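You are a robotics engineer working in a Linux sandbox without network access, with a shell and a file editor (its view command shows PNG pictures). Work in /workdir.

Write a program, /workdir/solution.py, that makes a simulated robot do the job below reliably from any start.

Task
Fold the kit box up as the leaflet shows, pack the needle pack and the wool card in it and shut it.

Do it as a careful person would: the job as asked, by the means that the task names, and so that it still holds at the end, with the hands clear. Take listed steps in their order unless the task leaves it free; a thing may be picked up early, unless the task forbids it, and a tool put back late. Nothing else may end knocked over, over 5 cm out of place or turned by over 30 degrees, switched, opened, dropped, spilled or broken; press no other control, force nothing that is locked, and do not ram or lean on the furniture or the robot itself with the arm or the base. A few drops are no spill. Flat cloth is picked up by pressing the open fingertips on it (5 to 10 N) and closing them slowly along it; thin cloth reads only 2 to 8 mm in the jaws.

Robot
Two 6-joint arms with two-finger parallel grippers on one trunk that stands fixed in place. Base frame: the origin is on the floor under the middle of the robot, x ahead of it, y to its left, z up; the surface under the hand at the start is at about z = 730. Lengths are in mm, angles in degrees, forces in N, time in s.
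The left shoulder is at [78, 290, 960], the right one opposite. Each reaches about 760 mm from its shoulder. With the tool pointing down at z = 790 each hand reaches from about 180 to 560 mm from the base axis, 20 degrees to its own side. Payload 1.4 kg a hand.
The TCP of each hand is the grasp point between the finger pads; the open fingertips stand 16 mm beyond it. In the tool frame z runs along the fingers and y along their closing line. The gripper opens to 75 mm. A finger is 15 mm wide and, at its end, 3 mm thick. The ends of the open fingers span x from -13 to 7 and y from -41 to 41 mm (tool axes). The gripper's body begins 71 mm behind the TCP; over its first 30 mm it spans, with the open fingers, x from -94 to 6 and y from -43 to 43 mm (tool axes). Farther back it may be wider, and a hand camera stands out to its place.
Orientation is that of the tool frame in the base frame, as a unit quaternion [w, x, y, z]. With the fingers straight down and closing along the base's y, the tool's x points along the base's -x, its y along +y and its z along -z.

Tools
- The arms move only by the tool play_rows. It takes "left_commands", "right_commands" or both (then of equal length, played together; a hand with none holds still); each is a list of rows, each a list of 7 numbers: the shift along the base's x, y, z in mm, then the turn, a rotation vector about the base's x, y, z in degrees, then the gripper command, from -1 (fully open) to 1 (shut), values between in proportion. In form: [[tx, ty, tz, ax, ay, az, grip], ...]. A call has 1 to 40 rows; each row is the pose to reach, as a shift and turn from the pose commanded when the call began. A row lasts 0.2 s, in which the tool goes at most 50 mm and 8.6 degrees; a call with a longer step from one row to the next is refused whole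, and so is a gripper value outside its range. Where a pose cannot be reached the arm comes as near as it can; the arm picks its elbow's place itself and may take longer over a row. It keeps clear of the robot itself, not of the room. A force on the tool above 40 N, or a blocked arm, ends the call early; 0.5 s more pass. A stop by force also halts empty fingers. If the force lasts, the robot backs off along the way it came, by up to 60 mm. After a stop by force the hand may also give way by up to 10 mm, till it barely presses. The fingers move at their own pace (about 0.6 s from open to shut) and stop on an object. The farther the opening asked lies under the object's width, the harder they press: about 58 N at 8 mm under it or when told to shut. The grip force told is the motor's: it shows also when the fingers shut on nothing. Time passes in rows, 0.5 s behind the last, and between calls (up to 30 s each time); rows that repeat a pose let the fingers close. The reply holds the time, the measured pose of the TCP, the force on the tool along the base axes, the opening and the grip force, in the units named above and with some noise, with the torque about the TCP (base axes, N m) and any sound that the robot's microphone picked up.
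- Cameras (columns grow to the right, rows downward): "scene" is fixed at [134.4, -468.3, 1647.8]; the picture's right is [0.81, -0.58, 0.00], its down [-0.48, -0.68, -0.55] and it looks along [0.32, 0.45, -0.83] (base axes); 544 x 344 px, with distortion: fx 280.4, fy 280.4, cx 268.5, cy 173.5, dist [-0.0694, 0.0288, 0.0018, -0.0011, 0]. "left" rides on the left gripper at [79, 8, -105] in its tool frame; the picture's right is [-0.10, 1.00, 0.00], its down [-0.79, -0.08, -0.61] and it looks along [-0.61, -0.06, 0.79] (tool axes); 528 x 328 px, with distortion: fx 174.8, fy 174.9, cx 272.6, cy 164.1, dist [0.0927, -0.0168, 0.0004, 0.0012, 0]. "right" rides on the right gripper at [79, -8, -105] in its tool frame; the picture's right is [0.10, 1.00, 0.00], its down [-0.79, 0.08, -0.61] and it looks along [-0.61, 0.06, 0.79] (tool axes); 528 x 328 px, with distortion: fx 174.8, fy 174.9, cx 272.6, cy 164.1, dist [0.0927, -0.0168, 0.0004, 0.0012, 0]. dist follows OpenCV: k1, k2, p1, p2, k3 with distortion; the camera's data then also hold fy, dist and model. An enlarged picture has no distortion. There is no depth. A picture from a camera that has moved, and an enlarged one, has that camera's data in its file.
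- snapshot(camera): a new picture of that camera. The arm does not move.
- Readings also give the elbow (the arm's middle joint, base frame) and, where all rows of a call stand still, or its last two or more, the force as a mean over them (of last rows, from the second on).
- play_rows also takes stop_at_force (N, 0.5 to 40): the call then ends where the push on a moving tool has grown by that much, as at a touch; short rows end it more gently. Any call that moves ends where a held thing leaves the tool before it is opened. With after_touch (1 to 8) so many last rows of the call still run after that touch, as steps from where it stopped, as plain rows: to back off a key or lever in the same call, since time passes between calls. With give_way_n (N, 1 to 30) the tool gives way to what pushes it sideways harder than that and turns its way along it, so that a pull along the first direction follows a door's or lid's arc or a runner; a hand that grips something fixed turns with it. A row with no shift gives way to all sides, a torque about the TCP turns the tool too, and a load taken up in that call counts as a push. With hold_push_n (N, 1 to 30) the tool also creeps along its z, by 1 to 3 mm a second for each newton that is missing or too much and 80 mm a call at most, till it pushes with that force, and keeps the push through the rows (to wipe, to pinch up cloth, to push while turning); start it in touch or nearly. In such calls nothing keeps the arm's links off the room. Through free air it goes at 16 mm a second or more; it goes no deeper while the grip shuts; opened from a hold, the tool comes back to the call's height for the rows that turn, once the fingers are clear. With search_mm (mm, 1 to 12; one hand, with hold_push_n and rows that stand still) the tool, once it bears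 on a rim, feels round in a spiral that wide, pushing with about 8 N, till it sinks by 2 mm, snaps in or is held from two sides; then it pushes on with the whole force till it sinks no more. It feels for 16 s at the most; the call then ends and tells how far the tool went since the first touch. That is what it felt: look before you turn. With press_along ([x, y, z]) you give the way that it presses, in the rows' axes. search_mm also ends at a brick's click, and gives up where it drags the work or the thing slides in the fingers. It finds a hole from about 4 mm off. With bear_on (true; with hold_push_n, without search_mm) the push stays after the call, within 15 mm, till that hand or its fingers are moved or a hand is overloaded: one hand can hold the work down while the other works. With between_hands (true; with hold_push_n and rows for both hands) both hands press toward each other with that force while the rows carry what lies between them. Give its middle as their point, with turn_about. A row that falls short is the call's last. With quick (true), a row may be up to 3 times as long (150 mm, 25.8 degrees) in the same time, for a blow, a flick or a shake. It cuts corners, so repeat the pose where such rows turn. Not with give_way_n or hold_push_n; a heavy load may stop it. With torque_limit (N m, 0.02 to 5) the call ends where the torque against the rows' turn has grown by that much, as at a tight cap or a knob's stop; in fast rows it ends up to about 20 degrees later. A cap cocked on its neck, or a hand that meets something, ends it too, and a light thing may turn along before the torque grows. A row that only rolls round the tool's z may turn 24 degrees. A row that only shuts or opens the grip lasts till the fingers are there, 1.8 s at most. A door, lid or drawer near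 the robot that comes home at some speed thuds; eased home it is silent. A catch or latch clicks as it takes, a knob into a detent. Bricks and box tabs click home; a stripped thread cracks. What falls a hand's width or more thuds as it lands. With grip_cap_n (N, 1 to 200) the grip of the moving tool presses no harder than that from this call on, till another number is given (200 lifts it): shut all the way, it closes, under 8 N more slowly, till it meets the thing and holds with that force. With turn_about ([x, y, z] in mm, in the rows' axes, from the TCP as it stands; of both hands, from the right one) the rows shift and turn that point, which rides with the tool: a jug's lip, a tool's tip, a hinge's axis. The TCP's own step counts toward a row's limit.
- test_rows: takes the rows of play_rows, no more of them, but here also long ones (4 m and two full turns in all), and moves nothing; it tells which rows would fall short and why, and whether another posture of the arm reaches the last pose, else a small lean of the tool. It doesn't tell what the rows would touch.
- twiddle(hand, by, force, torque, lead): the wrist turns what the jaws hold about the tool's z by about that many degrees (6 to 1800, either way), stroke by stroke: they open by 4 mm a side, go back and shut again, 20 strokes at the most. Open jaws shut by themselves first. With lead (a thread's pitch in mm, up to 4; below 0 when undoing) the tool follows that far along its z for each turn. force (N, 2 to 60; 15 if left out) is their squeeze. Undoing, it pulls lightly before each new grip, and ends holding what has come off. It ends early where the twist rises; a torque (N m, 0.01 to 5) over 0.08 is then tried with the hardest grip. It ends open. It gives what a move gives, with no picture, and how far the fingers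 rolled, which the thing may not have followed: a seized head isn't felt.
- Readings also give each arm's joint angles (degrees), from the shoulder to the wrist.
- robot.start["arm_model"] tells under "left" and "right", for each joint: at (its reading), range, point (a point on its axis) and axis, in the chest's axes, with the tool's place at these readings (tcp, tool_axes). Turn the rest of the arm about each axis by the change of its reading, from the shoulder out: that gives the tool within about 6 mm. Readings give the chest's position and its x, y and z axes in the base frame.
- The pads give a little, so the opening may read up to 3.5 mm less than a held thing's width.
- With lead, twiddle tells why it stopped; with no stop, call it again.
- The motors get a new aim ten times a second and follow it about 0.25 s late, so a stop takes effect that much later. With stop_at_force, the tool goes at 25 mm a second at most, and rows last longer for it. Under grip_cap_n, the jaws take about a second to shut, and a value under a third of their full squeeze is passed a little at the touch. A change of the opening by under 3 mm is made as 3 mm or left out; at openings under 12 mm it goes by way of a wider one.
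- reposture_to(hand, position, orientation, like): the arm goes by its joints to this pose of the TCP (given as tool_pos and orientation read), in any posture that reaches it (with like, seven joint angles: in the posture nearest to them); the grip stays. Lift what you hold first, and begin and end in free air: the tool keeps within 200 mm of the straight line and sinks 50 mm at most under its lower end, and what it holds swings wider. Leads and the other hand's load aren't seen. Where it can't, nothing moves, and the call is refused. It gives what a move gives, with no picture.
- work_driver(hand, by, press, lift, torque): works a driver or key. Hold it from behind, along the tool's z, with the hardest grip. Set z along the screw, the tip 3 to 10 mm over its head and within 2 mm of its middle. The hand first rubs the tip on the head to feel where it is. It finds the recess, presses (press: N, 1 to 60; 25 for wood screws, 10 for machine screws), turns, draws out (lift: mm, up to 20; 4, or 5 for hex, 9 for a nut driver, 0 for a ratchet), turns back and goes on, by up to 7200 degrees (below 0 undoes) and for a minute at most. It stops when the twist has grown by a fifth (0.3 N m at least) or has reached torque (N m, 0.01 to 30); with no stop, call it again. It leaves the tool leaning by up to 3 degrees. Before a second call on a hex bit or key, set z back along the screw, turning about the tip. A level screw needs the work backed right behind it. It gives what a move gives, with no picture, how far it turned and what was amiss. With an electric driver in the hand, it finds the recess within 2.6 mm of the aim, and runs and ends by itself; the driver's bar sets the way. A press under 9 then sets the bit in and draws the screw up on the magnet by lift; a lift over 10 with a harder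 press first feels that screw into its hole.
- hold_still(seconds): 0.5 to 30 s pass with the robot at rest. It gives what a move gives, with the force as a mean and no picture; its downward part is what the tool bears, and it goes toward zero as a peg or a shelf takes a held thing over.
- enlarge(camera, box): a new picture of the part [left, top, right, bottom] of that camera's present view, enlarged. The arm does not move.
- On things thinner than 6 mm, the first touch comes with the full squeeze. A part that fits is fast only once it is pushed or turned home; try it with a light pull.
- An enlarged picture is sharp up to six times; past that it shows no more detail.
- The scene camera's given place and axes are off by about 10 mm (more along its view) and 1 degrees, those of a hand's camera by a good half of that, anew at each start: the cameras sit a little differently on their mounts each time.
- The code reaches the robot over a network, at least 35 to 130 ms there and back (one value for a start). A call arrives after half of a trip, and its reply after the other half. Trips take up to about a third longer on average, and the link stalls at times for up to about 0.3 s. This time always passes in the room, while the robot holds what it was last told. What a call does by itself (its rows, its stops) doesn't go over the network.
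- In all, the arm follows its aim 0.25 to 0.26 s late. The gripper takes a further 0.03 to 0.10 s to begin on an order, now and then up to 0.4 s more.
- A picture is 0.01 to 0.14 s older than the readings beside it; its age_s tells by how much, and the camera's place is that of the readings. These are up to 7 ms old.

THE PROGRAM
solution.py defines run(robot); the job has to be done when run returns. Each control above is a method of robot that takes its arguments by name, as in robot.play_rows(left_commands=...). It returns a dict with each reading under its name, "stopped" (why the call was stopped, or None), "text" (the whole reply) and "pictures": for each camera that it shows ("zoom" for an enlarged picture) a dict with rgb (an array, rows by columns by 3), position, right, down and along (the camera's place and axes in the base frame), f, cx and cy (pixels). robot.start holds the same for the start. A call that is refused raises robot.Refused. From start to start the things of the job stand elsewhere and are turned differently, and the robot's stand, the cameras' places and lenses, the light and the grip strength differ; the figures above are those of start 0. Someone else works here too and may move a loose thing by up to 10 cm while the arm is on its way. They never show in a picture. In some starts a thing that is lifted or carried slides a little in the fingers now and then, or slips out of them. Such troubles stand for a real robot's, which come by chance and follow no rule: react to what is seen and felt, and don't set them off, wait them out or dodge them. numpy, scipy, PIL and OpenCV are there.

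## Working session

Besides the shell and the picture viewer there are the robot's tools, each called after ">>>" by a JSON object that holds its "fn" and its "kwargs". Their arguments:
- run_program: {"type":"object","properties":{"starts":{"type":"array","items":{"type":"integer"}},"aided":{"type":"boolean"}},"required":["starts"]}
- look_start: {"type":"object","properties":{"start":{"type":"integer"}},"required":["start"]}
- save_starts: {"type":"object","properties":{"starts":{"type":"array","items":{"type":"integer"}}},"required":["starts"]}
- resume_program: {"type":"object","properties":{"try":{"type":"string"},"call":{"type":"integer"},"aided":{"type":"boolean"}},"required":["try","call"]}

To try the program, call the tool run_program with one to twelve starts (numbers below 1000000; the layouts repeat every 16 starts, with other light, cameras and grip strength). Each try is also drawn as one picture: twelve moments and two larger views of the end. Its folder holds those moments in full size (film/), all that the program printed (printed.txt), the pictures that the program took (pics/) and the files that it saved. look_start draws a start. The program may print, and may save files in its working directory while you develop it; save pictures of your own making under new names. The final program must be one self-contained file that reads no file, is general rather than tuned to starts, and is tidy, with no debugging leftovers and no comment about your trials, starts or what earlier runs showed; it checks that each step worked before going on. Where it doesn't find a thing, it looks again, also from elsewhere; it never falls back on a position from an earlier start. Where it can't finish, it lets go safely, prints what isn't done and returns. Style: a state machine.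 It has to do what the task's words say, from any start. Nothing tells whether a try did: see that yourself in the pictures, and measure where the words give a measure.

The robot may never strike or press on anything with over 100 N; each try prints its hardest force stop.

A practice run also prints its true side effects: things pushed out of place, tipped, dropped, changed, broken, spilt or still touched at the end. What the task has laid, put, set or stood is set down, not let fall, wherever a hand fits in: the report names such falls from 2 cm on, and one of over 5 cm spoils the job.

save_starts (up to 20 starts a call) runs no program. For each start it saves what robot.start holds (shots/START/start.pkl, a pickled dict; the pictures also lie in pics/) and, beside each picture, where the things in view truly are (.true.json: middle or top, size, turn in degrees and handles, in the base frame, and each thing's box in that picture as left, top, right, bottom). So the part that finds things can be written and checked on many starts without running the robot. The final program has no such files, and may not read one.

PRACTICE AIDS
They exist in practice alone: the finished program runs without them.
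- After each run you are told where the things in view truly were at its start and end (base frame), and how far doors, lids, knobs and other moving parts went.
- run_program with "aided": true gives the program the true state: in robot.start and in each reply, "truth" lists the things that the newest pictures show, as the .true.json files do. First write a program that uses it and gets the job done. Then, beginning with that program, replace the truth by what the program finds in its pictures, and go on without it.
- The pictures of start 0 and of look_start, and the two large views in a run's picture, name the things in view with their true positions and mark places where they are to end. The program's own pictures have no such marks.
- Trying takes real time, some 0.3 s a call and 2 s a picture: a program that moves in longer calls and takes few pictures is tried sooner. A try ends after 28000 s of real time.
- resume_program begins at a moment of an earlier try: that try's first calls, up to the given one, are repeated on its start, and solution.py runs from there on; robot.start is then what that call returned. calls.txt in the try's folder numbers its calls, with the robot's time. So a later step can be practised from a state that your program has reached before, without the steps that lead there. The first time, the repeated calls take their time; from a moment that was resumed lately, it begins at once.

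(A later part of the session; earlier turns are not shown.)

```bash
cd /workdir && cat src/f_fold.py
```

```text
# ---------------------------------------------------------------- handling the card

def astride(crease, roll, tilt, camera_side):
    """The tool with its jaws across a crease, leant out over the flap by roll and along the crease by tilt."""
    along = np.cross(Z, crease.out)
    return turn(along * roll) @ leaning(along * np.sign(along @ camera_side), tilt)


class Stroke:
    """One finger stands on the card inside a crease; the other takes the flap's edge and rolls it over.

    A low flap only comes up part of the way. A high one is then squeezed on to the peak angle.
    """

    def __init__(self, flap, side, tilt, roll, peak, widest, load):
        length, start = flap.length, max(flap.angle, 0)
        self.flap, self.side, self.tilt, self.low = flap, side, tilt, start < 18
        self.load, self.cap = load, 15 if self.low else 13
        self.foot = min(length, (64 if start < 25 else 61) - length * cosd(max(0, start - 3)), 10 + start, widest)
        roll, first = min(roll, asind((length - 9) / self.foot)), -3 if self.low else 0
        squeeze, self.way = 14 if self.low else 9, []
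        for angle in np.linspace(first, roll, int((roll - first) / 7) + 2):
            rise = min(length, length * sind(start) + self.foot * sind(angle))
            span = np.sqrt(length ** 2 - rise ** 2) + self.foot * cosd(angle) + 1.5
            self.way.append(self.stand(angle, span).but(width=span - squeeze))
        self.span = self.way[0].width + squeeze
        self.opened = self.stand(first, min(OPEN, self.span + 13))
        self.released = self.stand(roll, OPEN)
        self.clear = self.stand(min(roll, 25), OPEN).but(55 * Z, force=(0, 0, 0))
        self.peak, self.closing = roll + asind(rise / length), []
        if rise > length * sind(55):
            self.peak = min(peak, roll + 94 + asind((self.foot * cosd(roll) - 2.4) / length))
            last = (self.foot * sind(self.peak) + 1.5 + 3 * sind(roll) * cosd(self.peak)) / sind(self.peak - roll)
            self.closing = [self.stand(roll, width) for width in np.linspace(self.way[-1].width, last, 3)[1:]]
        self.roll = roll

    def stand(self, roll, width):
        R, inward = astride(self.flap, -roll, self.tilt, self.side), -self.flap.out
        return Aim(self.flap.point + self.foot * inward + (CARD / 2 + 3 * sind(max(roll, 0))) * Z, R, width,
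                   fingertip(R, inward, width, self.tilt), -self.load * Z)


def sweeping(flap, R, angle, moment):
    """The back of the shut fingers on a standing flap: on its edge till it is upright, and then on its face."""
    point, radius = fingertip(R, -flap.out, 7), flap.length - 11
    if angle < 90:
        point, radius = fingertip(R, -flap.out, 10) - 11 * Z, flap.length
    return Aim(flap.face(angle, radius), R, 0, point, moment / radius * flap.normal(angle))


def along_flap(flap, side, slope, depth):
    """The shut fingers on a flap of this slope, so deep from its edge."""
    return Aim(flap.at(slope, flap.length - depth), astride(flap, 90 - slope, 0, side), 0)


def pull_way(box, shift, depth, slope):
    """Holding the inner wall, draw the front wall up against the ears."""
    way, start = [], box.angles["front wall"]
    for t in np.linspace(0, 1, 13)[1:]:
        angle = start + (90 - start) * t
        folded = box.but({"front wall": angle})
        inner, wall = folded.flap("inner wall", shift), folded.flap("front wall")
        R = astride(inner, (90 - slope) * (1 - t) - 10 * t, 0, -box.away)
        way.append(Aim(inner.point, R, 0, TIP + (inner.length - depth) * Z,
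                       (0.5 + 4.3 * t) * wall.normal(angle) - 3.5 * (1 - t) * wall.radial(angle)))
    return way


def carry_way(box, shift):
    """With one open finger, bring the front wall upright and the inner wall over the ears."""
    rest, top, inner = (box.angles[name] for name in FRONT)
    way = []
    for wall, more_top, more_inner, push in ((rest, 0, 0, 0), (65, 3, 2, 1), (78, 8, 4, 2), (88, 15, 8, 2.5),
                                             (88, 25, 15, 3), (88, 41, 25, 3.5), (88, 90, 90, 4)):
        angles = wall, min(top + more_top, 92), min(inner + more_inner, max(inner, 50))
        flap = box.but(dict(zip(FRONT, angles))).flap("inner wall", shift)
        R = astride(flap, 40, 0, -box.away)
        way.append(Aim(flap.face(flap.angle, 28), R, 46, fingertip(R, box.back, 48), push * flap.normal(flap.angle)))
    return way


def lid_push(box, back_wall, lid, push=0.0, pull=0.0):
    """The shut fingertips on the outside of the lid, at these angles of the back wall and of the lid."""
    flap = box.but({"back wall": back_wall, "lid": lid}).flap("lid")
    R = astride(flap, max(114 - flap.angle, 15), 0, -box.away)
    return Aim(flap.face(flap.angle, 65), R, 0, fingertip(R, -flap.out, 5),
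               push * flap.normal(flap.angle) + pull * flap.radial(flap.angle))


def cup(box, lean, depth=None, out=0.0, force=(0, 0, 0), width=13):
    """The jaws astride the top of the front wall, so that the inner finger is a ramp for the lid's flap."""
    R, depth = leaning(-box.away, lean, -box.back), depth or width * sind(lean)
    return Aim(box.place(0, -78 - out, 54 - depth), R, width, fingertip(R, -box.back, width), force)


class Folder(Mover):
    """The handgrips that fold the box. Each leaves in the model the angles that it should have made."""

    stopped_strokes = 0   # in a row

    @property
    def lid_hand(self):
        return "left" if self.box.back[1] > 0 else "right"

    @property
    def front_hand(self):
        return other(self.lid_hand)

    def press(self, hand, aim, force, yielding=False):
        """Come down on the card and bear on it."""
        self.travel(hand, aim.but(8 * Z), yielding)
        self.settle(hand, within=2)
        self.move(hand, aim.but(-3 * Z), aim.but(force=-force * Z), stride=6)

    def hold(self, hand, places, work, force):
        """Hold the box down at one of these places, as far as may be from the other hand's work."""
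        arm, busy, options = self.arms[hand], np.vstack([bulk(other(hand), aim) for aim in work]), []
        for place, side, lean in product(places, range(-90, 91, 30), (0, 15, 30, 42)):
            R = leaning(heading(bearing(arm_foot(hand) - place) + side), lean)
            aim = Aim(place, R, 0, fingertip(R, X, 0, lean))
            loaded = aim.but(force=-force * Z)
            room = arm.room([loaded, aim.but(80 * Z)])
            if room > 3:
                walls = self.box.standing[self.box.standing[:, 2] > place[2] + 6]
                options.append((min(gap(bulk(hand, aim), busy), 60) + 0.3 * min(room, 30)
                                + 3 * min(clearance(hand, aim, walls), 8) - 0.1 * lean - 3 * arm.bearable(loaded)[2], aim))
        self.press(hand, best(options, "hold the box down"), force, yielding=True)

    def work(self, hand, *aims, stride=10, swing=6, **options):
        """Move one hand while the other, which holds the box down, takes up its push."""
        hold, path = self.arms[other(hand)].aim, self.arms[hand].path(aims, stride, swing)
        counter = [hold.but(force=(*-0.7 * aim.force[:2], hold.force[2])) for aim in path]
        self.move_both({hand: path, other(hand): counter}, stride=50, swing=9, **options)

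    def slide(self, goal, load=14):
        """Bear on the card with both hands, and slide it to another place. The fingers slip by about a tenth."""
        stages, ways = [self.box.toward(goal, share) for share in np.linspace(0, 1.12, 5)], {}
        front = (-30, 0, 25) if self.box.angles["front wall"] > 10 else (-130, -90, -50, -10)
        for hand, spots in ((self.front_hand, front), (self.lid_hand, (230, 195, 160))):
            options = []
            for spot, across, side, lean in product(spots, (0, -35), range(-90, 91, 30), (0, 15, 30)):
                places = [box.place(across, spot, CARD) for box in stages]
                R = leaning(heading(bearing(arm_foot(hand) - places[2]) + side), lean)
                way = [Aim(place, R, 0, fingertip(R, X, 0, lean)) for place in places]
                room = self.arms[hand].room([aim.but(lift * Z) for aim in way[::2] for lift in (-20, 60)])
                if room > 3:
                    free = min(clearance(hand, aim, box.standing) for aim, box in zip(way[::2], stages[::2]))
                    apart = [gap(bulk(hand, a), bulk(other(hand), b)) for a, b in zip(way, ways.get(other(hand), ()))]
                    options.append((min(room, 25) + 3 * min(free, 8) + min([50, *apart]) + 0.1 * abs(spot - 80)
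                                    + 0.2 * across - 0.05 * abs(side) - 0.1 * lean, way))
            ways[hand] = best(options, "slide the box")
        for hand, way in ways.items():
            self.press(hand, way[0], load)
        pull = {hand: 0.3 * load * unit(way[-1].place - way[0].place + 1e-3 * X) for hand, way in ways.items()}
        self.move_both({hand: [aim.but(force=pull[hand] - load * Z) for aim in way[1:]] for hand, way in ways.items()},
                       stride=10)
        for _ in range(4):
            lags = {hand: (way[-1].place - self.arms[hand].place(way[-1].point)) * (1, 1, 0)
                    for hand, way in ways.items()}
            if all(lags[hand] @ unit(pull[hand]) < 4 for hand in HANDS):
                break
            for hand, lag in lags.items():
                pull[hand] += lag / max(8, np.linalg.norm(lag) / 1.2)
            self.move_both({hand: [way[-1].but(force=pull[hand] - load * Z)] for hand, way in ways.items()})
        for arm in self.arms.values():
            arm.rest()
        self.move_both({hand: [arm.aim, arm.aim.but(20 * Z)] for hand, arm in self.arms.items()})
        self.box = goal

    def plan_stroke(self, name, hands, spots, peak, widest):
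        """The hand and the stroke that fold a crease farthest within the arms' limits; lighter after a stopped one."""
        options, press = [], 23 - 2.5 * (self.stopped_strokes % 3)
        for spot in spots:
            flap = self.box.flap(name, spot)
            along = np.cross(Z, flap.out)
            others = self.box.standing[np.linalg.norm(np.cross(self.box.standing - flap.point, along), axis=1) > 83]
            rolls = (45, 39, 33, 28) if flap.angle >= 27 else (33, 28)
            for hand, facing, tilt, roll in product(hands, (1, -1), (0, 15, 28), rolls):
                arm, stroke = self.arms[hand], Stroke(flap, facing * along, tilt, roll, peak, widest, press)
                loaded = [stroke.opened, stroke.way[len(stroke.way) // 2], stroke.way[-1], stroke.released]
                free = [stroke.opened.but(55 * Z, force=(0, 0, 0)), stroke.clear]
                if stroke.closing and stroke.roll > peak - 95:
                    continue
                if min(arm.joints(aim)[1] for aim in loaded + free) > 0:
                    room, load = arm.room(loaded + free), min(-arm.bearable(aim)[2] for aim in loaded)
                    free_way = min(clearance(hand, aim, others) for aim in (stroke.opened, stroke.released))
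                    options.append((8 * min(room, 4) + 0.1 * min(room, 20) + stroke.roll + 0.5 * stroke.peak
                                    - 0.2 * tilt + 2 * load + 2 * min(free_way, 5), (hand, stroke)))
        return best(options, f"fold the {name}")

    def stroke(self, name, hands, spots, peak, widest=np.inf):
        """Fold a level crease by one stroke. Gives the hand."""
        hand, stroke = self.plan_stroke(name, hands, spots, peak, widest)
        opened, way, released, touching = stroke.opened, stroke.way, stroke.released, []
        if stroke.low:
            opened, way[0] = (aim.about(aim.point * (1, 0, 1)) for aim in (opened, way[0]))
            touching = [way[0].but(width=stroke.span, force=0.5 * way[0].force), way[0].but(width=stroke.span)]
        self.park(other(hand))
        self.approach(hand, opened.but(6 * Z, force=(0, 0, 0)), within=1.2)
        self.stopped_strokes += 1
        self.move(hand, opened.but(-3 * Z, force=(0, 0, 0)), opened.but(force=opened.force / 3), stride=9)
        for aim in (opened.but(force=opened.force / 2), *touching) if stroke.low else [opened]:
            self.move(hand, aim, grip_cap_n=stroke.cap)
        for first in range(-1, len(way), 2):
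            self.move(hand, *way[max(first, 0):first + 2], swing=2.5, grip_cap_n=stroke.cap)
        for aim in stroke.closing:
            self.move(hand, aim, swing=8, grip_cap_n=24)
        self.wait(3 if stroke.closing else 1)
        self.move(hand, released.but(force=0.55 * released.force))
        self.move(hand, released.but(force=-2 * Z))
        self.move(hand, released.but(8 * Z, force=(0, 0, 0)), stroke.clear)
        self.box = self.box.but({name: max(self.box.angles[name], springback(stroke.peak))})
        self.stopped_strokes = 0
        return hand

    def sweep_side(self, name, force):
        """Turn a half raised side over onto the floor and press it there, so that it springs back upright."""
        box, options = self.box, []
        for hand, along, facing, tilt in product(HANDS, (-25, 0, 25), (1, -1), (0, 12, 24)):
            arm, flap = self.arms[hand], box.flap(name, along * box.back)
            R = astride(flap, 0, tilt, facing * box.back)
            way = [sweeping(flap, R, angle, min(4 * (angle - flap.angle), 35 + 1.65 * angle))
                   for angle in np.linspace(flap.angle, 140, 14)]
            before = way[0].but(14 * flap.out)
            pressed = sweeping(flap, R, 148, 0).but(force=-force * (Z + 0.22 * flap.out))
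            if min(arm.joints(aim)[1] for aim in (before.but(50 * Z), pressed)) > 3:
                score = min(arm.room([before, *way[::4], pressed]), 12) - 3 * arm.bearable(pressed)[2] - 0.3 * tilt
                options.append((score + 0.05 * along * (1 if hand == self.lid_hand else -1),
                                (hand, flap, before, way, pressed)))
        hand, flap, before, way, pressed = best(options, f"fold the {name}")
        self.travel(hand, self.above(hand, before))
        self.hold(other(hand), [box.place(0, -150 if hand == self.lid_hand else 160, CARD)], way[::4], 12)
        self.approach(hand, before)
        for part in (way[:5], way[5:10], way[10:], [pressed]):
            self.move(hand, *part, stride=10)
        self.wait(4)
        self.box = box.but({name: 90, **{ear: -22 for ear in CREASES if PANELS[ear][0] == name}})
        back = [sweeping(flap, before.R, angle, 3 * (angle - 88)) for angle in (140, 125, 110, 95, 88)]
        self.move(hand, *back, back[-1].but(14 * flap.out), stride=15)
        self.lift(hand, 40)
        self.lift(other(hand), 40)
        return hand

    def ear_way(self, hand, name, peak):
        """The poses that take an ear from above and turn it in, with the camera on the side that suits the arm."""
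        side, start = PANELS[name][0], self.box.angles[name]
        box = self.box.but({side: np.clip(self.box.angles[side], 80, 89)})
        crease, axis = box.crease(name), box.crease(side).radial(box.angles[side])
        options = []
        for ahead, (facing, radius) in product(range(0, 61, 10), ((-1, 43), (1, 47))):
            way = [Aim(crease.at(angle, radius) + 6 * axis, tool_axes(-axis, facing * crease.radial(angle)), 0)
                   for angle in np.linspace(start + ahead, peak, 16)]
            aside = max(0, crease.length * sind(ahead) - 22)
            way.insert(0, way[0].but(-aside * crease.normal(start + ahead), width=min(40 + ahead, OPEN)))
            options.append((min(self.arms[hand].room(way), 4), way))
        return best(options, f"fold the {name}")

    def fold_ear(self, hand, name, peak):
        way = self.ear_way(hand, name, peak)
        self.approach(hand, way[0].but(-28 * way[0].R[:, 2]))
        self.move(hand, way[0], stride=14)
        self.move(hand, way[1].but(width=12))
        if self.grip(hand, 0, cap=30) > 1:
            self.move(hand, *way[1:], swing=8)
            self.wait(5)
            turned = [np.linalg.norm(rotvec(aim.R @ way[-1].R.T)) for aim in way]
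            self.move(hand, *[aim for aim, angle in zip(way[:0:-1], turned[:0:-1]) if angle < 68], swing=8)
            self.box = self.box.but({name: springback(peak)})
        self.let_go(hand, 20, 35)

    def pull_front(self, hand):
        """Take the lifted inner wall by its faces, and with it bend the front wall up."""
        box, arm, shift = self.box, self.arms[hand], -20 * self.box.away
        flap = box.flap("inner wall", shift)
        slope = min(flap.angle + 30, 90)
        edge, along = flap.face(flap.angle, flap.length), flap.radial(slope)
        overlap = min(max(20 - flap.length + (edge - flap.point) @ along, 15),
                      (edge[2] - TABLE - 10 * cosd(slope)) / sind(slope))
        width = overlap * np.tan(np.radians(slope - flap.angle)) + 21
        first = along_flap(flap, -box.away, slope, 0).but(
            place=edge - overlap * along + (width / 2 - 7) * flap.normal(slope), width=width)
        before = first.but((overlap + 8) * along)
        self.travel(hand, self.above(hand, before))
        self.hold(other(hand), [box.place(x, 45, CARD) for x in (-15, 0, 15)], pull_way(box, shift, 20, slope), 15)
        self.approach(hand, before)
        self.move(hand, first, stride=12)
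        self.settle(hand, within=2.5)
        if self.grip(hand, 0, cap=20) > 1:
            depth = overlap
            if arm.width < 5:
                depth = np.clip(flap.length - (arm.place()[2] - flap.point[2]) / sind(slope), overlap - 4, overlap + 12)
            self.move(hand, along_flap(flap, -box.away, slope, depth), stride=10, grip_cap_n=200)
            way = pull_way(box, shift, depth, slope)
            for part in (way[:4], way[4:8], way[8:]):
                self.move(hand, *part, stride=12)
            self.wait(4)
            self.move(hand, *[aim.but(force=aim.force * k) for aim, k in zip(way[10:5:-1], (0.7, 0.5, 0.3, 0.1, 0))])
            self.box = box.but({"front wall": 49, "inner wall": 26})
        self.let_go(hand, 36)
        self.lift(other(hand), 70)

    def bend_wall_top(self, hand):
        """Clamp the inner wall and the wall top together, and bend the crease below them.

        A clamp that has caught the front wall too is dragged along by it, and is then set again less deep.
        """
        box, arm = self.box, self.arms[hand]
        wall, slope = box.flap("front wall", -5 * box.away), box.angles["front wall"] + box.angles["wall top"]
        slope += 0.87 * box.angles["inner wall"]
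        angles = np.linspace(slope, wall.angle + 81, 4)[1:]

        def clamp(angle, short, width=0, down=0):
            R = astride(wall, 90 - angle, 15, -box.away)
            return Aim(wall.at(wall.angle, wall.length), R, width, TIP + short * Z, -down * Z)

        def bends(short):
            for angle in angles:
                self.move(hand, clamp(angle, short, down=4))
                if -arm.miss()[0] @ box.back > 13:
                    return False
            return True

        before = clamp(slope, 0, 28).but(66 * wall.radial(slope))
        self.travel(hand, self.above(hand, before))
        self.hold(other(hand), [box.place(0, 170, CARD)], [clamp(angle, 0) for angle in angles], 15)
        self.approach(hand, before)
        for short in (0, 2.5, 5, 7.5):
            self.move(hand, clamp(slope, short, 28), stride=15)
            self.settle(hand, within=1.2)
            if self.grip(hand, 0, cap=40) < 1:
                break
            if bends(short):
                self.wait(2)
                self.move(hand, clamp(wall.angle + 51, short, down=1))
                self.box = box.but({"front wall": wall.angle - 7, "wall top": 41, "inner wall": 16})
                break
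            self.move(hand, clamp(slope + 10, short))
            self.grip(hand, 28)
        self.let_go(hand, 26, 65)
        self.lift(other(hand), 40)

    def lock_front(self, hand):
        """Carry the inner wall over the ears, squeeze it against the front wall, and drag it down till its tabs click.

        Where the tabs stick short of their slots, the jaws take it again lower down; where they stay out, higher up.
        """
        box, shift = self.box, -20 * self.box.away
        way, wall = carry_way(box, shift), box.flap("front wall", shift)

        def squeeze(height, width, lean=0, push=0.0, down=0.0):
            R = astride(wall, lean, 0, -box.away)
            return Aim(wall.face(90, height - CARD / 2), R, width, fingertip(R, -box.back, width),
                       push * box.back - down * Z)

        before = way[0].but(-15 * box.back)
        self.travel(hand, self.above(hand, before))
        self.hold(other(hand), [box.place(x, 50, CARD) for x in (-15, 0, 15)], [*way, squeeze(12, 20)], 16)
        self.approach(hand, before)
        for aim in way:
            self.work(hand, aim)
        steps = [(32, 50, 28, 4.5, 1.5), (30, 47, 15, 4.5, 1.8), (24, 43, 4, 4, 2.5), (17, 37, 0, 3, 3.5),
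                 (12, 29, 0, 2, 4), (11, 20, 0, 2, 3)]
        for _ in range(4):
            for step in steps:
                self.work(hand, squeeze(*step), grip_cap_n=25)
            self.work(hand, squeeze(steps[-1][0], 10, push=1, down=1).but(width=0), grip_cap_n=200)
            self.wait(1)
            for cap in (200, 5):
                self.work(hand, squeeze(7, 10, push=1, down=9).but(width=0), grip_cap_n=cap)
            self.wait(1)
            if self.clicks >= 2:
                break
            steps = [(14, 34, 0, 2.5, 0), (7, 34, 0, 2.5, 2.5), (7, 22, 0, 2, 2.5)]
            if self.arms[hand].width < 11.5:
                steps = [(10, 17, 0, 1, 0), (25, 17, 0, 1, 0)]
        self.work(hand, squeeze(11, 10).but(width=30), grip_cap_n=200)
        self.box = box.but(LOCKED)
        self.let_go(hand, 30, 65)
        self.lift(other(hand), 70)

    def press_wall_top(self, hand, across):
        """Push the tabs of the inner wall home in their slots."""
        self.box = self.box.but(LOCKED)
        self.press(hand, Aim(self.box.place(across, -70, 56), leaning(-self.box.back, 0), 0), 27)
        self.wait(1)
        self.lift(hand)

    def lift_lid(self, hand):
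        """Raise the lid by its near wing, so that the back wall's crease begins to give."""
        box, name, way = self.box, self.box.pair("lid wing")[1], []
        start, lid = box.angles["back wall"], box.angles["lid"]
        for angle in np.linspace(start, 44, 8):
            raised = box.but({"back wall": angle, "lid": lid + min((angle - start) / 2, 8), name: 90})
            flap = raised.flap("lid")
            along, normal = flap.radial(flap.angle), flap.normal(flap.angle)
            way.append(Aim(raised.crease(name).point + 10 * along + 22 * normal,
                           tool_axes(-normal * cosd(22) - along * sind(22), along), 0))
        before = way[0].but(-32 * way[0].R[:, 2], width=26)
        self.travel(hand, self.above(hand, before))
        self.hold(other(hand), [box.place(x, -35, CARD) for x in (-15, 0, 15, 30)], way, 12)
        self.approach(hand, before)
        self.move(hand, way[0].but(width=26))
        if self.grip(hand, 0, cap=30) > 1:
            self.move(hand, *way)
            self.wait(2)
            self.move(hand, *way[6:2:-1])
            self.box = box.but({"back wall": 12})
        self.let_go(hand, 22, 45)
        self.lift(other(hand), 70)

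    def sweep_lid(self, hand):
        """With the back of the shut fingers under the lid's end, bend the back wall upright."""
        box, way = self.box, []
        start, lid = box.angles["back wall"], box.angles["lid"]
        R = astride(box.flap("lid"), 48, 0, -box.away)
        for angle in np.linspace(start, 91, 8):
            flap = box.but({"back wall": angle, "lid": lid + min(9, (angle - start) / 3)}).flap("lid", -15 * box.away)
            force = (min((angle - start) / 20, 1.3) * flap.normal(flap.angle)
                     - np.clip((55 - flap.angle) / 10, 0, 2) * flap.radial(flap.angle))
            way.append(Aim(flap.face(flap.angle, 143) - 20 * flap.radial(max(62, flap.angle)), R, 0,
                           fingertip(R, -box.back, 6), force))
        before = way[0].but(25 * box.back, force=(0, 0, 0))
        self.travel(hand, self.above(hand, before))
        self.hold(other(hand), [box.place(x, -10, CARD) for x in (-15, 0, 15)], way, 12)
        self.approach(hand, before)
        self.work(hand, *way, stride=25)
        self.wait(4)
        self.work(hand, *[aim.but(force=0.3 * aim.force) for aim in way[:1:-1]], stride=25)
        self.move(hand, self.arms[hand].aim.but(40 * box.back, force=(0, 0, 0)))
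        self.box = box.but({"back wall": 42})
        self.lift(other(hand), 70)

    def shut_lid(self, hand):
        """Push the lid over while the other hand holds the front wall and leads the flap in behind it."""
        box, guide = self.box, other(hand)
        rest, lid = box.angles["back wall"] + 4, box.angles["lid"]
        first = lid_push(box, rest, lid)

        def step(aim, lean, down):
            counter = 1.2 * box.back - down * Z - 0.8 * aim.force * (1, 1, 0)
            self.move_both({hand: [aim], guide: [cup(box, lean, force=counter)]}, stride=12)

        self.travel(hand, first.but(30 * box.back - 70 * first.R[:, 2]))
        self.move(hand, first.but(30 * box.back))
        self.travel(guide, cup(box, 42, 5.7, 12))
        self.settle(guide, hand, within=1.2)
        self.move(guide, cup(box, 42, 5.7, -2.5), stride=8, grip_cap_n=200)
        self.move(guide, cup(box, 42, 10, -2))
        self.move(guide, cup(box, 42, force=1.2 * box.back - 10 * Z))
        self.move(hand, first)
        for wall, angle, push, pull, lean, down in (
                (62, 3, 0.7, 0, 42, 10), (88, 12, 1.9, 0, 42, 10), (90, 25, 2, 0.6, 42, 10), (90, 38, 2, 1.1, 42, 10),
                (90, 50, 2.2, 1.2, 42, 7), (90, 62, 2.6, 1.2, 42, 7), (90, 63, 3.5, 1, 32, 5), (90, 66, 7, 1, 20, 4),
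                (90, 72, 13, 0, 20, 3), (90, 78, 13, -1, 23, 2), (90, 82, 11, -1, 28, 2), (90, 84, 6, -1, 47, 0)):
            step(lid_push(box, max(wall, rest), max(angle, lid), push, pull), lean, down)
        ramp = self.arms[guide].aim
        self.move(guide, ramp.but(-35 * ramp.R[:, 2], force=(0, 0, 0)))
        self.move(hand, lid_push(box, 90, 89, 6))
        self.wait(2)
        self.box = box.but(SHUT)
        self.lift(hand, 50)

    def press_lid(self, hand):
        self.approach(hand, lid_push(self.box, self.box.angles["back wall"], self.box.angles["lid"] - 8))
        self.move(hand, lid_push(self.box, 90, 89, 10))
        self.wait(2)
        self.box = self.box.but(SHUT)
        self.lift(hand, 50)
```

```bash
cd /workdir && cat src/d_see.py src/dev.py
```

```text
# ---------------------------------------------------------------- seeing

FINGER = vec((7, 0, 17), (-7, 0, 17), (7, 4, 17), (-7, 4, 17), (-58, 0, -28), (-58, 14, -28), (7, 28, -48),
             (-62, 28, -48), (7, 0, -72), (-95, 0, -72), (-95, 30, -72), (7, 30, -72))
PALM = vec(*product((7, -95), (60, -60), (-66, -100)))
APEXES = vec((5.5, -39.6, 15.5), (5.5, 39.6, 15.5))
CAMERA_DOUBT = (1.0, 0.25)   # mm and degrees, once the arms are calibrated
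EDGE_NOISE = 3.0             # variance of an edge point, in pixels squared

# length, width and height of each thing, and the length of its coloured part
THINGS = {"wool card": (110, 51, 18, 86), "needle pack": (135, 36, 20, 135)}
Patch = namedtuple("Patch", "place heading area cut whole")


def behind(balls, origin, rays):
    """Which rays from a point meet one of these balls."""
    centres = balls[:, :3] - origin
    along = np.maximum(rays / np.linalg.norm(rays, axis=-1, keepdims=True) @ centres.T, 0)
    return ((centres ** 2).sum(1) - along ** 2 < balls[:, 3] ** 2).any(-1)


class View:
    """A picture of a hand camera, freed of distortion, with the arm's reading at that moment."""

    def __init__(self, arm, picture, other_arm, table_edge=-np.inf):
        self.arm, self.q, self.play = arm, arm.q, arm.play
        p, R = arm.reading
        self.mount = (R.T @ (picture["position"] - p),
                      R.T @ np.column_stack([picture[axis] for axis in ("right", "down", "along")]))
        self.f, self.centre = picture["f"], vec(picture["cx"], picture["cy"])
        given, plain = (vec((self.f, 0, self.centre[0]), (0, fy, self.centre[1]), (0, 0, 1))
                        for fy in (picture.get("fy", self.f), self.f))
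        source = cv2.GaussianBlur(picture["rgb"].astype("f4"), (0, 0), 0.6)
        maps = cv2.initUndistortRectifyMap(given, vec(*picture.get("dist", np.zeros(5))), None, plain,
                                           source.shape[1::-1], cv2.CV_32FC1)
        rgb = cv2.remap(source, *maps, cv2.INTER_LINEAR, borderValue=(np.nan,) * 3)
        hidden = np.isnan(rgb[..., 0]).astype("u1")
        finger = FINGER + (0, arm.width / 2, 0)
        for part in (finger, finger * (1, -1, 1), PALM):
            cv2.fillConvexPoly(hidden, cv2.convexHull(self.pixels(part, self.mounted(arm.errors)).astype("i4")), 1)
        self.free = cv2.dilate(hidden, np.ones((7, 7)), borderValue=1) == 0
        camera = self.camera()
        pixels = np.dstack(np.indices(hidden.shape)[::-1])
        self.open = (self.free & ~behind(other_arm, camera[0], self.rays(pixels, camera))
                     & (self.on_plane(pixels, TABLE, camera)[..., 0] > table_edge))
        self.rgb = np.nan_to_num(rgb) + 3
        self.sort_colours()

    def sort_colours(self):
        """Balance the colours on the white table, and mark what is table, card, wool and needle pack."""
        light = self.rgb.mean(2)
        grey = self.open & (np.ptp(self.rgb, axis=2) < 0.3 * light) & (light > 0.5 * np.percentile(light, 95))
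        white = np.full(3, 200.0)
        if grey.sum() > 500:
            warmth = (self.rgb[..., 0] - self.rgb[..., 2]) / (3 * light)
            white = np.median(self.rgb[grey & (warmth < np.percentile(warmth[grey], 12) + 0.04)], axis=0)
        red, green, blue = np.moveaxis(self.rgb / white, 2, 0)
        self.light = (red + green + blue) / 3
        self.tint = (red - blue) / (3 * self.light)
        self.table = self.open & (self.light > 0.45) & (abs(self.tint) < 0.055)
        self.card = self.open & (self.light > 0.2) & (self.tint > 0.08) & (1 - blue / green > 0.8 * (1 - green / red))
        self.things = {"wool card": self.open & (red > 0.2) & (green < 0.42 * red) & (blue > green),
                       "needle pack": self.open & (green > 0.2) & (self.tint < -0.06) & (green > 1.14 * red)}

    def imagined(self, aim):
        """This view as it would be framed from another pose."""
        view = copy.copy(self)
        view.q, view.play = self.arm.joints(aim)[0], 0
        return view

    def mounted(self, errors):
        return self.mount[0] + errors[12:15], turn(errors[15:]) @ self.mount[1]

    def camera(self, errors=None):
        """The camera's place and axes in the base frame."""
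        errors = self.arm.errors if errors is None else errors
        (p, R), (place, axes) = self.arm.true_pose(self.q, self.play, errors), self.mounted(errors)
        return p + R @ place, R @ axes

    def pixels(self, points, camera):
        local = (points - camera[0]) @ camera[1]
        return local[..., :2] / np.maximum(local[..., 2:], 3) * self.f + self.centre

    def rays(self, pixels, camera):
        return (pixels - self.centre) / self.f @ camera[1][:, :2].T + camera[1][:, 2]

    def on_plane(self, pixels, height, camera):
        rays = self.rays(pixels, camera)
        return camera[0] + rays * (height - camera[0][2]) / np.minimum(rays[..., 2:], -0.05)

    @staticmethod
    def sample(image, pixels, order=0):
        return map_coordinates(image, [pixels[..., 1], pixels[..., 0]], order=order)

    def drawn(self, box, camera, scale=1):
        """Where the box would show in this picture."""
        points, _, normals = box.rim
        image = np.zeros([scale * n for n in self.open.shape], "u1")
        for face in (-CARD / 2, CARD / 2):
            corners = (((self.pixels(points + face * normals, camera) + 0.5) * scale - 0.5) * 8).astype("i4")
            for outline in np.split(corners, np.flatnonzero(np.diff(RIM_PANEL)) + 1):
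                cv2.fillPoly(image, [outline], 1, shift=3)
        return image.view(bool)

    def mismatch(self, box, camera):
        drawn = self.drawn(box, camera)
        return np.count_nonzero(drawn & self.table) - np.count_nonzero(drawn & self.card)

    def outline(self, box, camera):
        """The rim points that would show against the table: their numbers, places, pixels and normals."""
        points, outward, normals = box.rim
        along = np.cross(normals, outward)
        across = np.cross(along, points - camera[0])
        across *= np.sign((across * outward).sum(1))[:, None]
        points = points + CARD / 2 * np.sign((across * normals).sum(1))[:, None] * normals
        at = self.pixels(points, camera)
        normal = (self.pixels(points + along, camera) - at)[:, ::-1] * (1, -1)
        normal *= np.sign((normal * (self.pixels(points + 1e-2 * across, camera) - at)).sum(1))[:, None]
        normal /= np.linalg.norm(normal, axis=1)[:, None] + 1e-9
        drawn, seen = self.drawn(box, camera, 3), outward.any(1) & ((points - camera[0]) @ camera[1][:, 2] > 20)
        for step in (1, 2.5, 4):
            seen &= ~self.sample(drawn, (at + step * normal + 0.5) * 3 - 0.5)
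        for step in (-3, 3):
            seen &= self.sample(self.free, at + step * normal)
        return np.flatnonzero(seen), points[seen], at[seen], normal[seen]

    def edges(self, at, normal, reach):
        """How far along its normal the card's edge lies from each pixel (nan if none), and which can be judged."""
        steps = np.arange(-reach - 1.5, reach + 1.6, 0.5)
        line = at[:, None] + steps[:, None] * normal[:, None]
        tint, light = self.sample(self.tint, line, 1), self.sample(self.light * self.open, line, 1)
        drop = (tint[:, :-4] - tint[:, 4:]) * (light[:, 4:] > 0.33) * (light[:, :-4] > 0.12)
        best = drop[:, 1:-1].argmax(1) + 1
        before, peak, after = (drop[np.arange(len(best)), best + i] for i in (-1, 0, 1))
        offset = steps[best + 2] + 0.25 * (before - after) / np.minimum(before - 2 * peak + after, -1e-6)
        offset[(peak < 0.025) | (abs(offset) > reach + 0.5)] = np.nan
        return offset, self.sample(self.table | self.card, at + 3.5 * normal) & self.sample(self.open, at - 3 * normal)

    def slopes(self, points, at, normal, camera, rates):
        """How outline pixels move along their normals with the box's unknowns, and with the camera's pose."""
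        rays = points - camera[0]
        gradient = np.column_stack([self.f * normal, ((self.centre - at) * normal).sum(1)]) @ camera[1].T
        gradient /= (rays @ camera[1][:, 2])[:, None]
        return np.einsum("knj,nj->nk", rates, gradient), -np.hstack([gradient, np.radians(np.cross(rays, gradient))])

    def find(self, name, level=TABLE):
        """The patches of a thing's colour that lie on the table or on the card."""
        _, width, height, length = THINGS[name]
        camera, patches = self.camera(), []
        mask = cv2.morphologyEx(self.things[name].astype("u1"), cv2.MORPH_CLOSE, np.ones((5, 5)))
        for contour in cv2.findContours(mask, cv2.RETR_EXTERNAL, cv2.CHAIN_APPROX_SIMPLE)[0]:
            hull = cv2.convexHull(contour)
            if cv2.contourArea(hull) < 40:
                continue
            blob = cv2.fillConvexPoly(np.zeros_like(mask), hull, 1)
            ring, surround = (cv2.dilate(blob, np.ones((size, size))) > blob for size in (9, 27))
            foot, top = (cv2.convexHull(self.on_plane(hull[:, 0], z, camera)[:, :2].astype("f4"))
                         for z in (level, level + height))
            area, shape = cv2.intersectConvexConvex(foot, top)
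            if 300 < area < 1.6 * length * width and np.mean((self.table | self.card)[surround]) > 0.3:
                middle, size, angle = cv2.minAreaRect(shape)
                cut = self.open[ring].mean() < 0.97
                whole = not cut and abs(max(size) - length) < 16 and height - 6 < min(size) < width + 12
                patches.append(Patch(vec(*middle, level), angle + 90 * (size[1] > size[0]), area, cut, whole))
        return [patch for patch in patches if patch.place[0] < 800 and abs(patch.place[1]) < 750]


class Fit:
    """The box laid into views. Unknowns: the box's place, crease angles, and a shift and turn of each camera."""

    def __init__(self, views, box, creases=(), place=(10, 10, 4), camera=CAMERA_DOUBT):
        self.views, self.prior, self.names = views, box, list(creases)
        self.cameras = [view.camera() for view in views]
        self.size = 3 + len(self.names)
        self.spread = vec(*place, *[creases[name] for name in self.names], *np.repeat(camera * len(views), 3))
        self.values = np.zeros(len(self.spread))
        self.covariance = np.diag(self.spread[:self.size] ** 2)
        self.share, self.count = 0.0, 0

    def model(self, values):
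        old = self.prior
        angles = {name: old.angles[name] + value for name, value in zip(self.names, values[3:])}
        return (Box(*(vec(old.x, old.y, old.yaw) + values[:3]), {**old.angles, **angles}),
                [(place + change[:3], turn(change[3:]) @ axes)
                 for (place, axes), change in zip(self.cameras, values[self.size:].reshape(-1, 6))])

    @property
    def box(self):
        return self.model(self.values)[0]

    def rates(self):
        """How the rim points move with each unknown of the box."""
        steps = 0.01 * np.eye(len(self.values))[:self.size]
        return (vec(*[self.model(self.values + step)[0].rim[0] for step in steps]) - self.box.rim[0]) / 0.01

    def cost(self, values):
        box, cameras = self.model(values)
        return (sum(view.mismatch(box, camera) for view, camera in zip(self.views, cameras))
                + 8 * np.sum((values / self.spread) ** 2))

    def search(self, steps=(1, 0.5, 0.25)):
        """Match areas: scan each doubtful crease, then creep downhill in steps that are shares of each spread."""
        axes, best = np.diag(self.spread), self.cost(self.values)
        for share in steps:
            for sweep in range(12):
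                start = best
                for i in np.flatnonzero(self.spread >= 3):
                    scan = 3 <= i < self.size and self.spread[i] > 10 and share == 1 and sweep < 2
                    trials = [self.values + move * axes[i]
                              for move in (np.linspace(-5, 2.5, 31) if scan else (-share, share))]
                    costs = [self.cost(trial) for trial in trials]
                    if min(costs) < best:
                        best, self.values = min(costs), trials[np.argmin(costs)]
                if best > start - 3:
                    break
        return self

    def refine(self, reaches=(8, 5, 3, 2, 2)):
        """Match edges. Notes the share of the outline that was found, and the doubt that is left."""
        stiffness = np.diag(EDGE_NOISE / self.spread ** 2)
        for reach in reaches:
            (box, cameras), rates, parts = self.model(self.values), self.rates(), []
            for view, camera in zip(self.views, cameras):
                index, points, at, normal = view.outline(box, camera)
                offset, clear = view.edges(at, normal, reach)
                parts.append([part[clear]
                              for part in (-offset, *view.slopes(points, at, normal, camera, rates[:, index]))])
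            misses, by_box, by_camera = zip(*parts)
            miss, slopes = np.concatenate(misses), np.hstack([np.vstack(by_box), block_diag(*by_camera)])
            for _ in range(4):
                weight = np.nan_to_num(1 / (1 + (miss / max(0.6, reach / 4)) ** 2))
                normal = slopes.T @ (slopes * weight[:, None]) + stiffness
                step = -np.linalg.solve(normal, slopes.T @ np.nan_to_num(weight * miss) + stiffness @ self.values)
                self.values += step
                miss = miss + slopes @ step
        self.count = np.count_nonzero(abs(miss) < 1.2)
        self.share = self.count / max(len(miss), 1)
        self.covariance = EDGE_NOISE * np.linalg.inv(normal)[:self.size, :self.size]
        return self

    def foresee(self, views, other_arm, table_edge):
        """For each imagined view: the doubt that it would leave, and how much of the outline it would show."""
        box, rates, results = self.box, self.rates(), []
        known = block_diag(np.linalg.inv(self.covariance), np.diag(np.repeat(CAMERA_DOUBT, 3) ** -2))
        for view in views:
            camera = view.camera()
            index, points, at, normal = view.outline(box, camera)
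            clear = view.on_plane(at + 4 * normal, TABLE, camera)[:, 0] > table_edge
            clear &= ~behind(other_arm, camera[0], points - camera[0])
            slopes = np.hstack(view.slopes(points, at, normal, camera, rates[:, index]))[clear]
            variances = np.diag(np.linalg.inv(known + slopes.T @ slopes / EDGE_NOISE))
            results.append((np.sqrt(variances[:self.size]), clear.sum()))
        return results


CELL = 5.0
GRID = np.dstack([*np.meshgrid(np.arange(100, 900, CELL), np.arange(-700, 700, CELL), indexing="ij"),
                  np.full((160, 280), TABLE)])


def from_above(views, kind):
    """In how many views each cell of the table's plane shows as table, as card, or at all (open)."""
    return sum(view.sample(getattr(view, kind), view.pixels(GRID, view.camera())).astype("f4") for view in views)


def find_blank(views):
    """The place and turn at which the flat blank best covers the card that is seen."""
    evidence, finds = from_above(views, "card") - from_above(views, "table"), []
    for yaw in range(-180, 180, 6):
        shape = np.zeros((151, 151), "u1")
        for *_, outline in PANELS.values():
            corners = vec(*outline) @ turn(Z * yaw)[:2, :2].T / CELL + 75
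            cv2.fillPoly(shape, [corners[:, ::-1].round().astype("i4")], 1)
        weights = 1.6 * shape - 0.6 * cv2.dilate(shape, np.ones((15, 15)))
        score = cv2.filter2D(evidence, -1, weights.astype("f4"), borderType=cv2.BORDER_CONSTANT)
        finds.append((score.max(), *GRID.reshape(-1, 3)[score.argmax(), :2], yaw))
    return Box(*max(finds)[1:])


def find_table_edge(views, box):
    """The x at which the white table begins. Where that does not show, as far as the flat blank reaches."""
    blank = cv2.convexHull(((box.cloud[:, 1::-1] - GRID[0, 0, 1::-1]) / CELL).astype("i4"))
    bare = (abs(GRID[..., 1]) < 320) & (cv2.fillConvexPoly(np.zeros(GRID.shape[:2], "u1"), blank, 1) == 0)
    white, seen = (np.convolve((from_above(views, kind) * bare).sum(1), np.ones(5), "valid")
                   for kind in ("table", "open"))
    xs = GRID[5:-4, 0, 0]
    step = (white[5:] / (seen[5:] + 50) - (white[:-5] + 50) / (seen[:-5] + 50)) * (xs < box.x - 80)
    return xs[step.argmax()] if step.max() > 0.25 else box.cloud[:, 0].min()


def find_apexes(views):
    """The pixels of the two dark fingertips, which alone stay put in all views of one camera."""
    still, finds, zoom = np.median([view.rgb.max(2) for view in views], axis=0), [], 8
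    for u, v in views[0].pixels(APEXES, views[0].mount).astype(int) - 25:
        window = still[v:v + 55, u:u + 51]
        level = 0.45 * np.percentile(window, 5) + 0.55 * np.median(window[:12])
        dark = cv2.resize(window, None, fx=zoom, fy=zoom, interpolation=cv2.INTER_CUBIC) < level
        _, labels, stats, _ = cv2.connectedComponentsWithStats(dark.astype("u1"))
        rows, columns = np.nonzero(labels == 1 + np.argmax(stats[1:, cv2.CC_STAT_AREA]))
        finds.append((u + (columns[rows < rows.min() + 1.5 * zoom].mean() + 0.5) / zoom - 0.5,
                      v + rows.min() / zoom - 0.5))
    return vec(*finds)


class Calibration:
    """Both arms' errors and the blank's place, from the camera poses that pictures of the flat blank tell."""

    SPREAD = np.tile(np.repeat((2, 2, 8, 1, 6, 0.7), 3), 2)

    def __init__(self, arms, box):
        self.arms, self.box, self.sightings, self.apexes = arms, box, [], {}

    def add(self, view):
        """Note where the camera is on the blank. False if the blank does not show well."""
        fit = Fit([view], self.box, place=(0.01,) * 3, camera=(10, 3)).search().refine()
        if fit.share < 0.85 or fit.count < 110:
            return False
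        (place, axes), (R, t) = fit.model(fit.values)[1][0], self.box.frames["floor"]
        self.sightings.append((view, R.T @ (place - t), R.T @ axes))
        return True

    def misses(self, values):
        errors, (R, t) = dict(zip(HANDS, values[3:].reshape(2, 18))), Box(*values[:3]).frames["floor"]
        parts = []
        for view, on_blank, turned in self.sightings:
            place, axes = view.camera(errors[view.arm.hand])
            parts += [place + 250 * axes[:, 2] - t - R @ (on_blank + 250 * turned[:, 2]),
                      4 * rotvec(axes @ (R @ turned).T)]
        for hand, (view, found) in self.apexes.items():
            parts.append(5 * (view.pixels(APEXES, view.mounted(errors[hand])) - found).ravel())
        return np.concatenate([*parts, values[3:] / self.SPREAD])

    def solve(self):
        """Update the arms and the blank. Gives the miss of each sighting, in mm."""
        start = np.concatenate([(self.box.x, self.box.y, self.box.yaw), *[self.arms[hand].errors for hand in HANDS]])
        result = least_squares(self.misses, start, loss="soft_l1", f_scale=2, x_scale="jac", max_nfev=15)
        self.box = Box(*result.x[:3])
        for hand, errors in zip(HANDS, result.x[3:].reshape(2, 18)):
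            self.arms[hand].errors = errors
            self.arms[hand].rest()
        return np.linalg.norm(result.fun[:6 * len(self.sightings)].reshape(-1, 6), axis=1)


# ================================================================ DEV ONLY
import pickle,os,glob,time as _time,traceback,sys as _sys
from PIL import Image
np.set_printoptions(precision=1,suppress=True,linewidth=220)
MOCK=os.getcwd().startswith('/tmp/mk')
_LOG=open('log.txt','w');_V=open('calls_log.txt','w')
def log(*a): print(*a,file=_LOG,flush=True);print(*a,file=_V,flush=True)
def vlog(*a): print(*a,file=_V,flush=True)
def things(r):
    t=r.get('truth') or [];t=t['things'] if isinstance(t,dict) else t
    return {x['name']:x for x in t}
def ab(n): return ''.join(w[0] for w in n.split())
TRUTH={}
def tstr(names=None):
    k=TRUTH.get('kit box')
    if not k: return ''
    return f"{[int(x) for x in k['centre'][:2]]} {k.get('yaw')} t{k.get('tilt')} "+' '.join(ab(n[8:])+'='+str(round(x['now'])) for n,x in sorted(TRUTH.items()) if 'now' in x and abs(x['now'])>2.5 and (names is None or n[8:] in names))
_take=Body.take
def take(s,r):
    s.calls=getattr(s,'calls',0)+1;s.now=r.get('time_s');s.last=r
    TRUTH.update(things(r))
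    odd=[l for l in r['text'].split('\n') if l and not l.startswith(('time_s','left_','right_','chest ','left joints allow','right joints allow','taken','stops so far','stopped','picture'))]
    out=_take(s,r)
    st=[f for f in traceback.extract_stack() if f.name not in('take','play','move','move_both','<listcomp>','w','grip','wait','work')];where='/'.join(f.name for f in st[-2:])+':'+str(st[-1].lineno)
    if (odd or r.get('stopped')) : (vlog if 'left the tool' in str(r.get('stopped')) else log)('  NOTE',where,(r.get('stopped') or '')[11:(160 if 'limit' in str(r.get('stopped')) else 70)],*[o[:110] for o in odd])
    if s.box and not MOCK:
        B=turn(Z*s.box.yaw);h=[h for h in HANDS if np.linalg.norm(s.arms[h].place()[:2]-(s.box.x,s.box.y))<380 and s.arms[h].place()[2]<920]
        vlog(f'   #{s.calls}',where,*[f"{x[0]}{(s.arms[x].place(s.arms[x].aim.point)-s.box.place(0,0))@B} m{s.arms[x].miss()[0]@B} w{s.arms[x].width:.0f} F{np.linalg.norm(r[x+'_force']):.0f} L{np.linalg.norm(getattr(s.arms[x],'goal',s.arms[x].command)[0]-s.arms[x].reading[0]):.0f}" for x in h],'|',tstr(STATES[s.state or 'shut'][2]+['wall top'] or None))
    return out
Body.take=take
_picture=Mover.picture
class Spy:
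    def __init__(s,r): s.r=r
    def __getattr__(s,n): return getattr(s.r,n)
    def snapshot(s,**k):
        s.shot=s.r.snapshot(**k);TRUTH.update(things(s.shot));return s.shot
def picture(s,hand,*a):
    v=_picture(s,hand,*a);s.calls+=1
    if not MOCK: pickle.dump({'pic':s.robot.shot['pictures'][hand],'truth':dict(TRUTH),'hand':hand,'box':s.box and (s.box.x,s.box.y,s.box.yaw,s.box.angles),'other':s.balls(other(hand)),'edge':s.table_edge,'arms':{h:dict(vars(a),aim=None) for h,a in s.arms.items()}},open(f'p{s.calls:04d}.pkl','wb'))
    return v
Mover.picture=picture
def wrap(cls,name,after):
    f=getattr(cls,name)
    def w(s,*a,**k):
        c=getattr(s,'calls',0);r=f(s,*a,**k);after(s,r,c,*a,**k);return r
    setattr(cls,name,w)
wrap(Arm,'order',lambda s,r,c,a:setattr(s,'goal',r))
def after_look(s,r,c,hand,folded=(),touched=(),guesses=()):
    b=s.box;k=TRUTH.get('kit box');T=lambda n:TRUTH.get('kit box '+n,{}).get('now',np.nan)
    e=f"err{vec(b.x-k['centre'][0],b.y-k['centre'][1],wrapped(b.yaw-k['yaw']))}" if k and not MOCK else ''
    log(f'  see {hand[0]} ({b.x:.0f},{b.y:.0f},{b.yaw:.0f})',e,*[f"{ab(n)}={b.angles[n]:.0f}"+(f"/{T(n):.0f}" if e else '') for n in(*folded,*touched)],f'q{FIT.share:.2f}/{FIT.count}/{len(FIT.views)}')
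wrap(Mover,'look',after_look)
def keep_fit(s,*a,**k):
    global FIT
    if s.values[3:s.size].size==0 or not('FIT' in globals() and FIT.views is s.views and FIT.n==len(s.views) and FIT.share>s.share): FIT=s;s.n=len(s.views)
wrap(Fit,'refine',keep_fit)
wrap(Folder,'plan_stroke',lambda s,r,c,name,*a:log(f"  stroke {ab(name)} {r[0][0]} cam{(r[1].side@(s.box.back+s.box.away)):+.0f} tilt{r[1].tilt} roll{r[1].roll:.0f} d{r[1].foot:.0f} peak{r[1].peak:.0f} N{min(-s.arms[r[0]].bearable(x)[2] for x in r[1].way):.0f} room{s.arms[r[0]].room(r[1].way):.0f}"))
wrap(Folder,'slide',lambda s,r,c,g:log(f'  slide to ({g.x:.0f},{g.y:.0f},{g.yaw:.0f})'))
for _n in('sweep_side','fold_ear','pull_front','bend_wall_top','lock_front','lift_lid','sweep_lid','shut_lid'): wrap(Folder,_n,lambda s,r,c,*a,_n=_n:log(' ',_n,f'#{c}-{s.calls}'))
if MOCK: wrap(Folder,'press_wall_top',lambda s,*a:setattr(s,'clicks',2))
def after_locate(s,r,c,name,hints):
    t=TRUTH.get(name);log('  found',name,r.place[:2],round(r.heading),t and vec(*(r.place[:2]-t['centre'][:2]),(r.heading-t['yaw']+90)%180-90),f'calls {s.calls-c}')
wrap(Job,'locate',after_locate)
wrap(Job,'plan_shove',lambda s,r,c,name,l:log('  shove',name,r and (r[0],r[2])))
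wrap(Job,'plan_transfer',lambda s,r,c,name,p:log('  transfer',name,r[0],r[1].R[:,2]*10))
wrap(Job,'lies_inside',lambda s,r,c,name:log('  inside',name,r,TRUTH.get(name)and(TRUTH[name]['centre'],TRUTH[name]['yaw'],TRUTH[name]['tilt'])))
_solve=Calibration.solve
def solve(s):
    m=_solve(s)
    if len(s.apexes)==2: log('  calib',len(m),m)
    return m
Calibration.solve=solve
wrap(Job,'calibrate',lambda s,r,c:log('  edge',s.table_edge,'far',round(s.far_limit),r,vec(s.box.x,s.box.y,s.box.yaw),tstr()))
def plain(o):
    if isinstance(o,(Aim,Arm,Box,View)): return ('OBJ',type(o).__name__,{k:plain(v) for k,v in vars(o).items() if k not in('frames','rim','cloud','standing','rgb','light','tint','things','table','card')})
    if isinstance(o,Patch): return ('PATCH',tuple(o))
    if type(o) is dict: return {k:plain(v) for k,v in o.items()}
    return o
def unplain(o):
    if type(o) is tuple and len(o) and isinstance(o[0],str):
        if o[0]=='PATCH': return Patch(*o[1])
        x=globals()[o[1]].__new__(globals()[o[1]]);vars(x).update(unplain(o[2]));return x
    if type(o) is dict: return {k:unplain(v) for k,v in o.items()}
    return o
class Stop(BaseException): pass
STOP_AT=None;MAXV={};CHANGE=lambda s:None
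def state_hook(name):
    f=getattr(Job,name)
    def w(s):
        if s.visits[name]==1: log(f'== {name} #{getattr(s,"calls",0)} t={getattr(s,"now",0)} real={_time.time()-T0:.0f}',tstr())
        if name not in('find_blank','calibrate','find_things','make_room') and not MOCK:
            pickle.dump((plain({k:v for k,v in vars(s).items() if k not in('robot','calibration','survey','last')}),dict(TRUTH)),open(f'st_{s.now:.1f}.pkl','wb'));vlog('STATE',name,s.calls,s.now)
        if name==STOP_AT or s.visits[name]>MAXV.get(name,99): raise Stop
        try: return f(s)
        except Exception as e:
            log('  TROUBLE',repr(e),[f'{x.name}:{x.lineno}' for x in traceback.extract_tb(e.__traceback__)][1:]);raise
    setattr(Job,name,w)
for _n in STATES: state_hook(_n)
T0=_time.time()
def run(robot):
    global JOB
    JOB=job=Job(Spy(robot));TRUTH.update(things(robot.start));t=robot.start['time_s']
    if t>0:
        for f in sorted([f for f in glob.glob('/workdir/runs/*/st_*.pkl') if abs(float(f.split('st_')[-1][:-4])-t)<1.5],key=lambda f:(round(abs(float(f.split('st_')[-1][:-4])-t),1),f)):
            d,T=pickle.load(open(f,'rb'));d=unplain(d)
            if max(np.linalg.norm(d['arms'][h].reading[0]-robot.start[h+'_tool_pos']) for h in HANDS)<2: break
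        else: raise RuntimeError(f'no state for {t}')
        vars(job).update(d);TRUTH.update(T);job.visits.clear();log('resumed',f)
        for h in HANDS: job.framing[h].arm=job.arms[h];vars(job.arms[h]).setdefault('unsure',False)
        try: CHANGE(job)
        except SystemExit: return
    try: job.run()
    except Stop: pass
    log('END',job.state,f'#{job.calls} t={job.now} real={_time.time()-T0:.0f}',tstr(),*[(TRUTH[n]['centre'],TRUTH[n]['yaw']) for n in THINGS if n in TRUTH and not MOCK])
```

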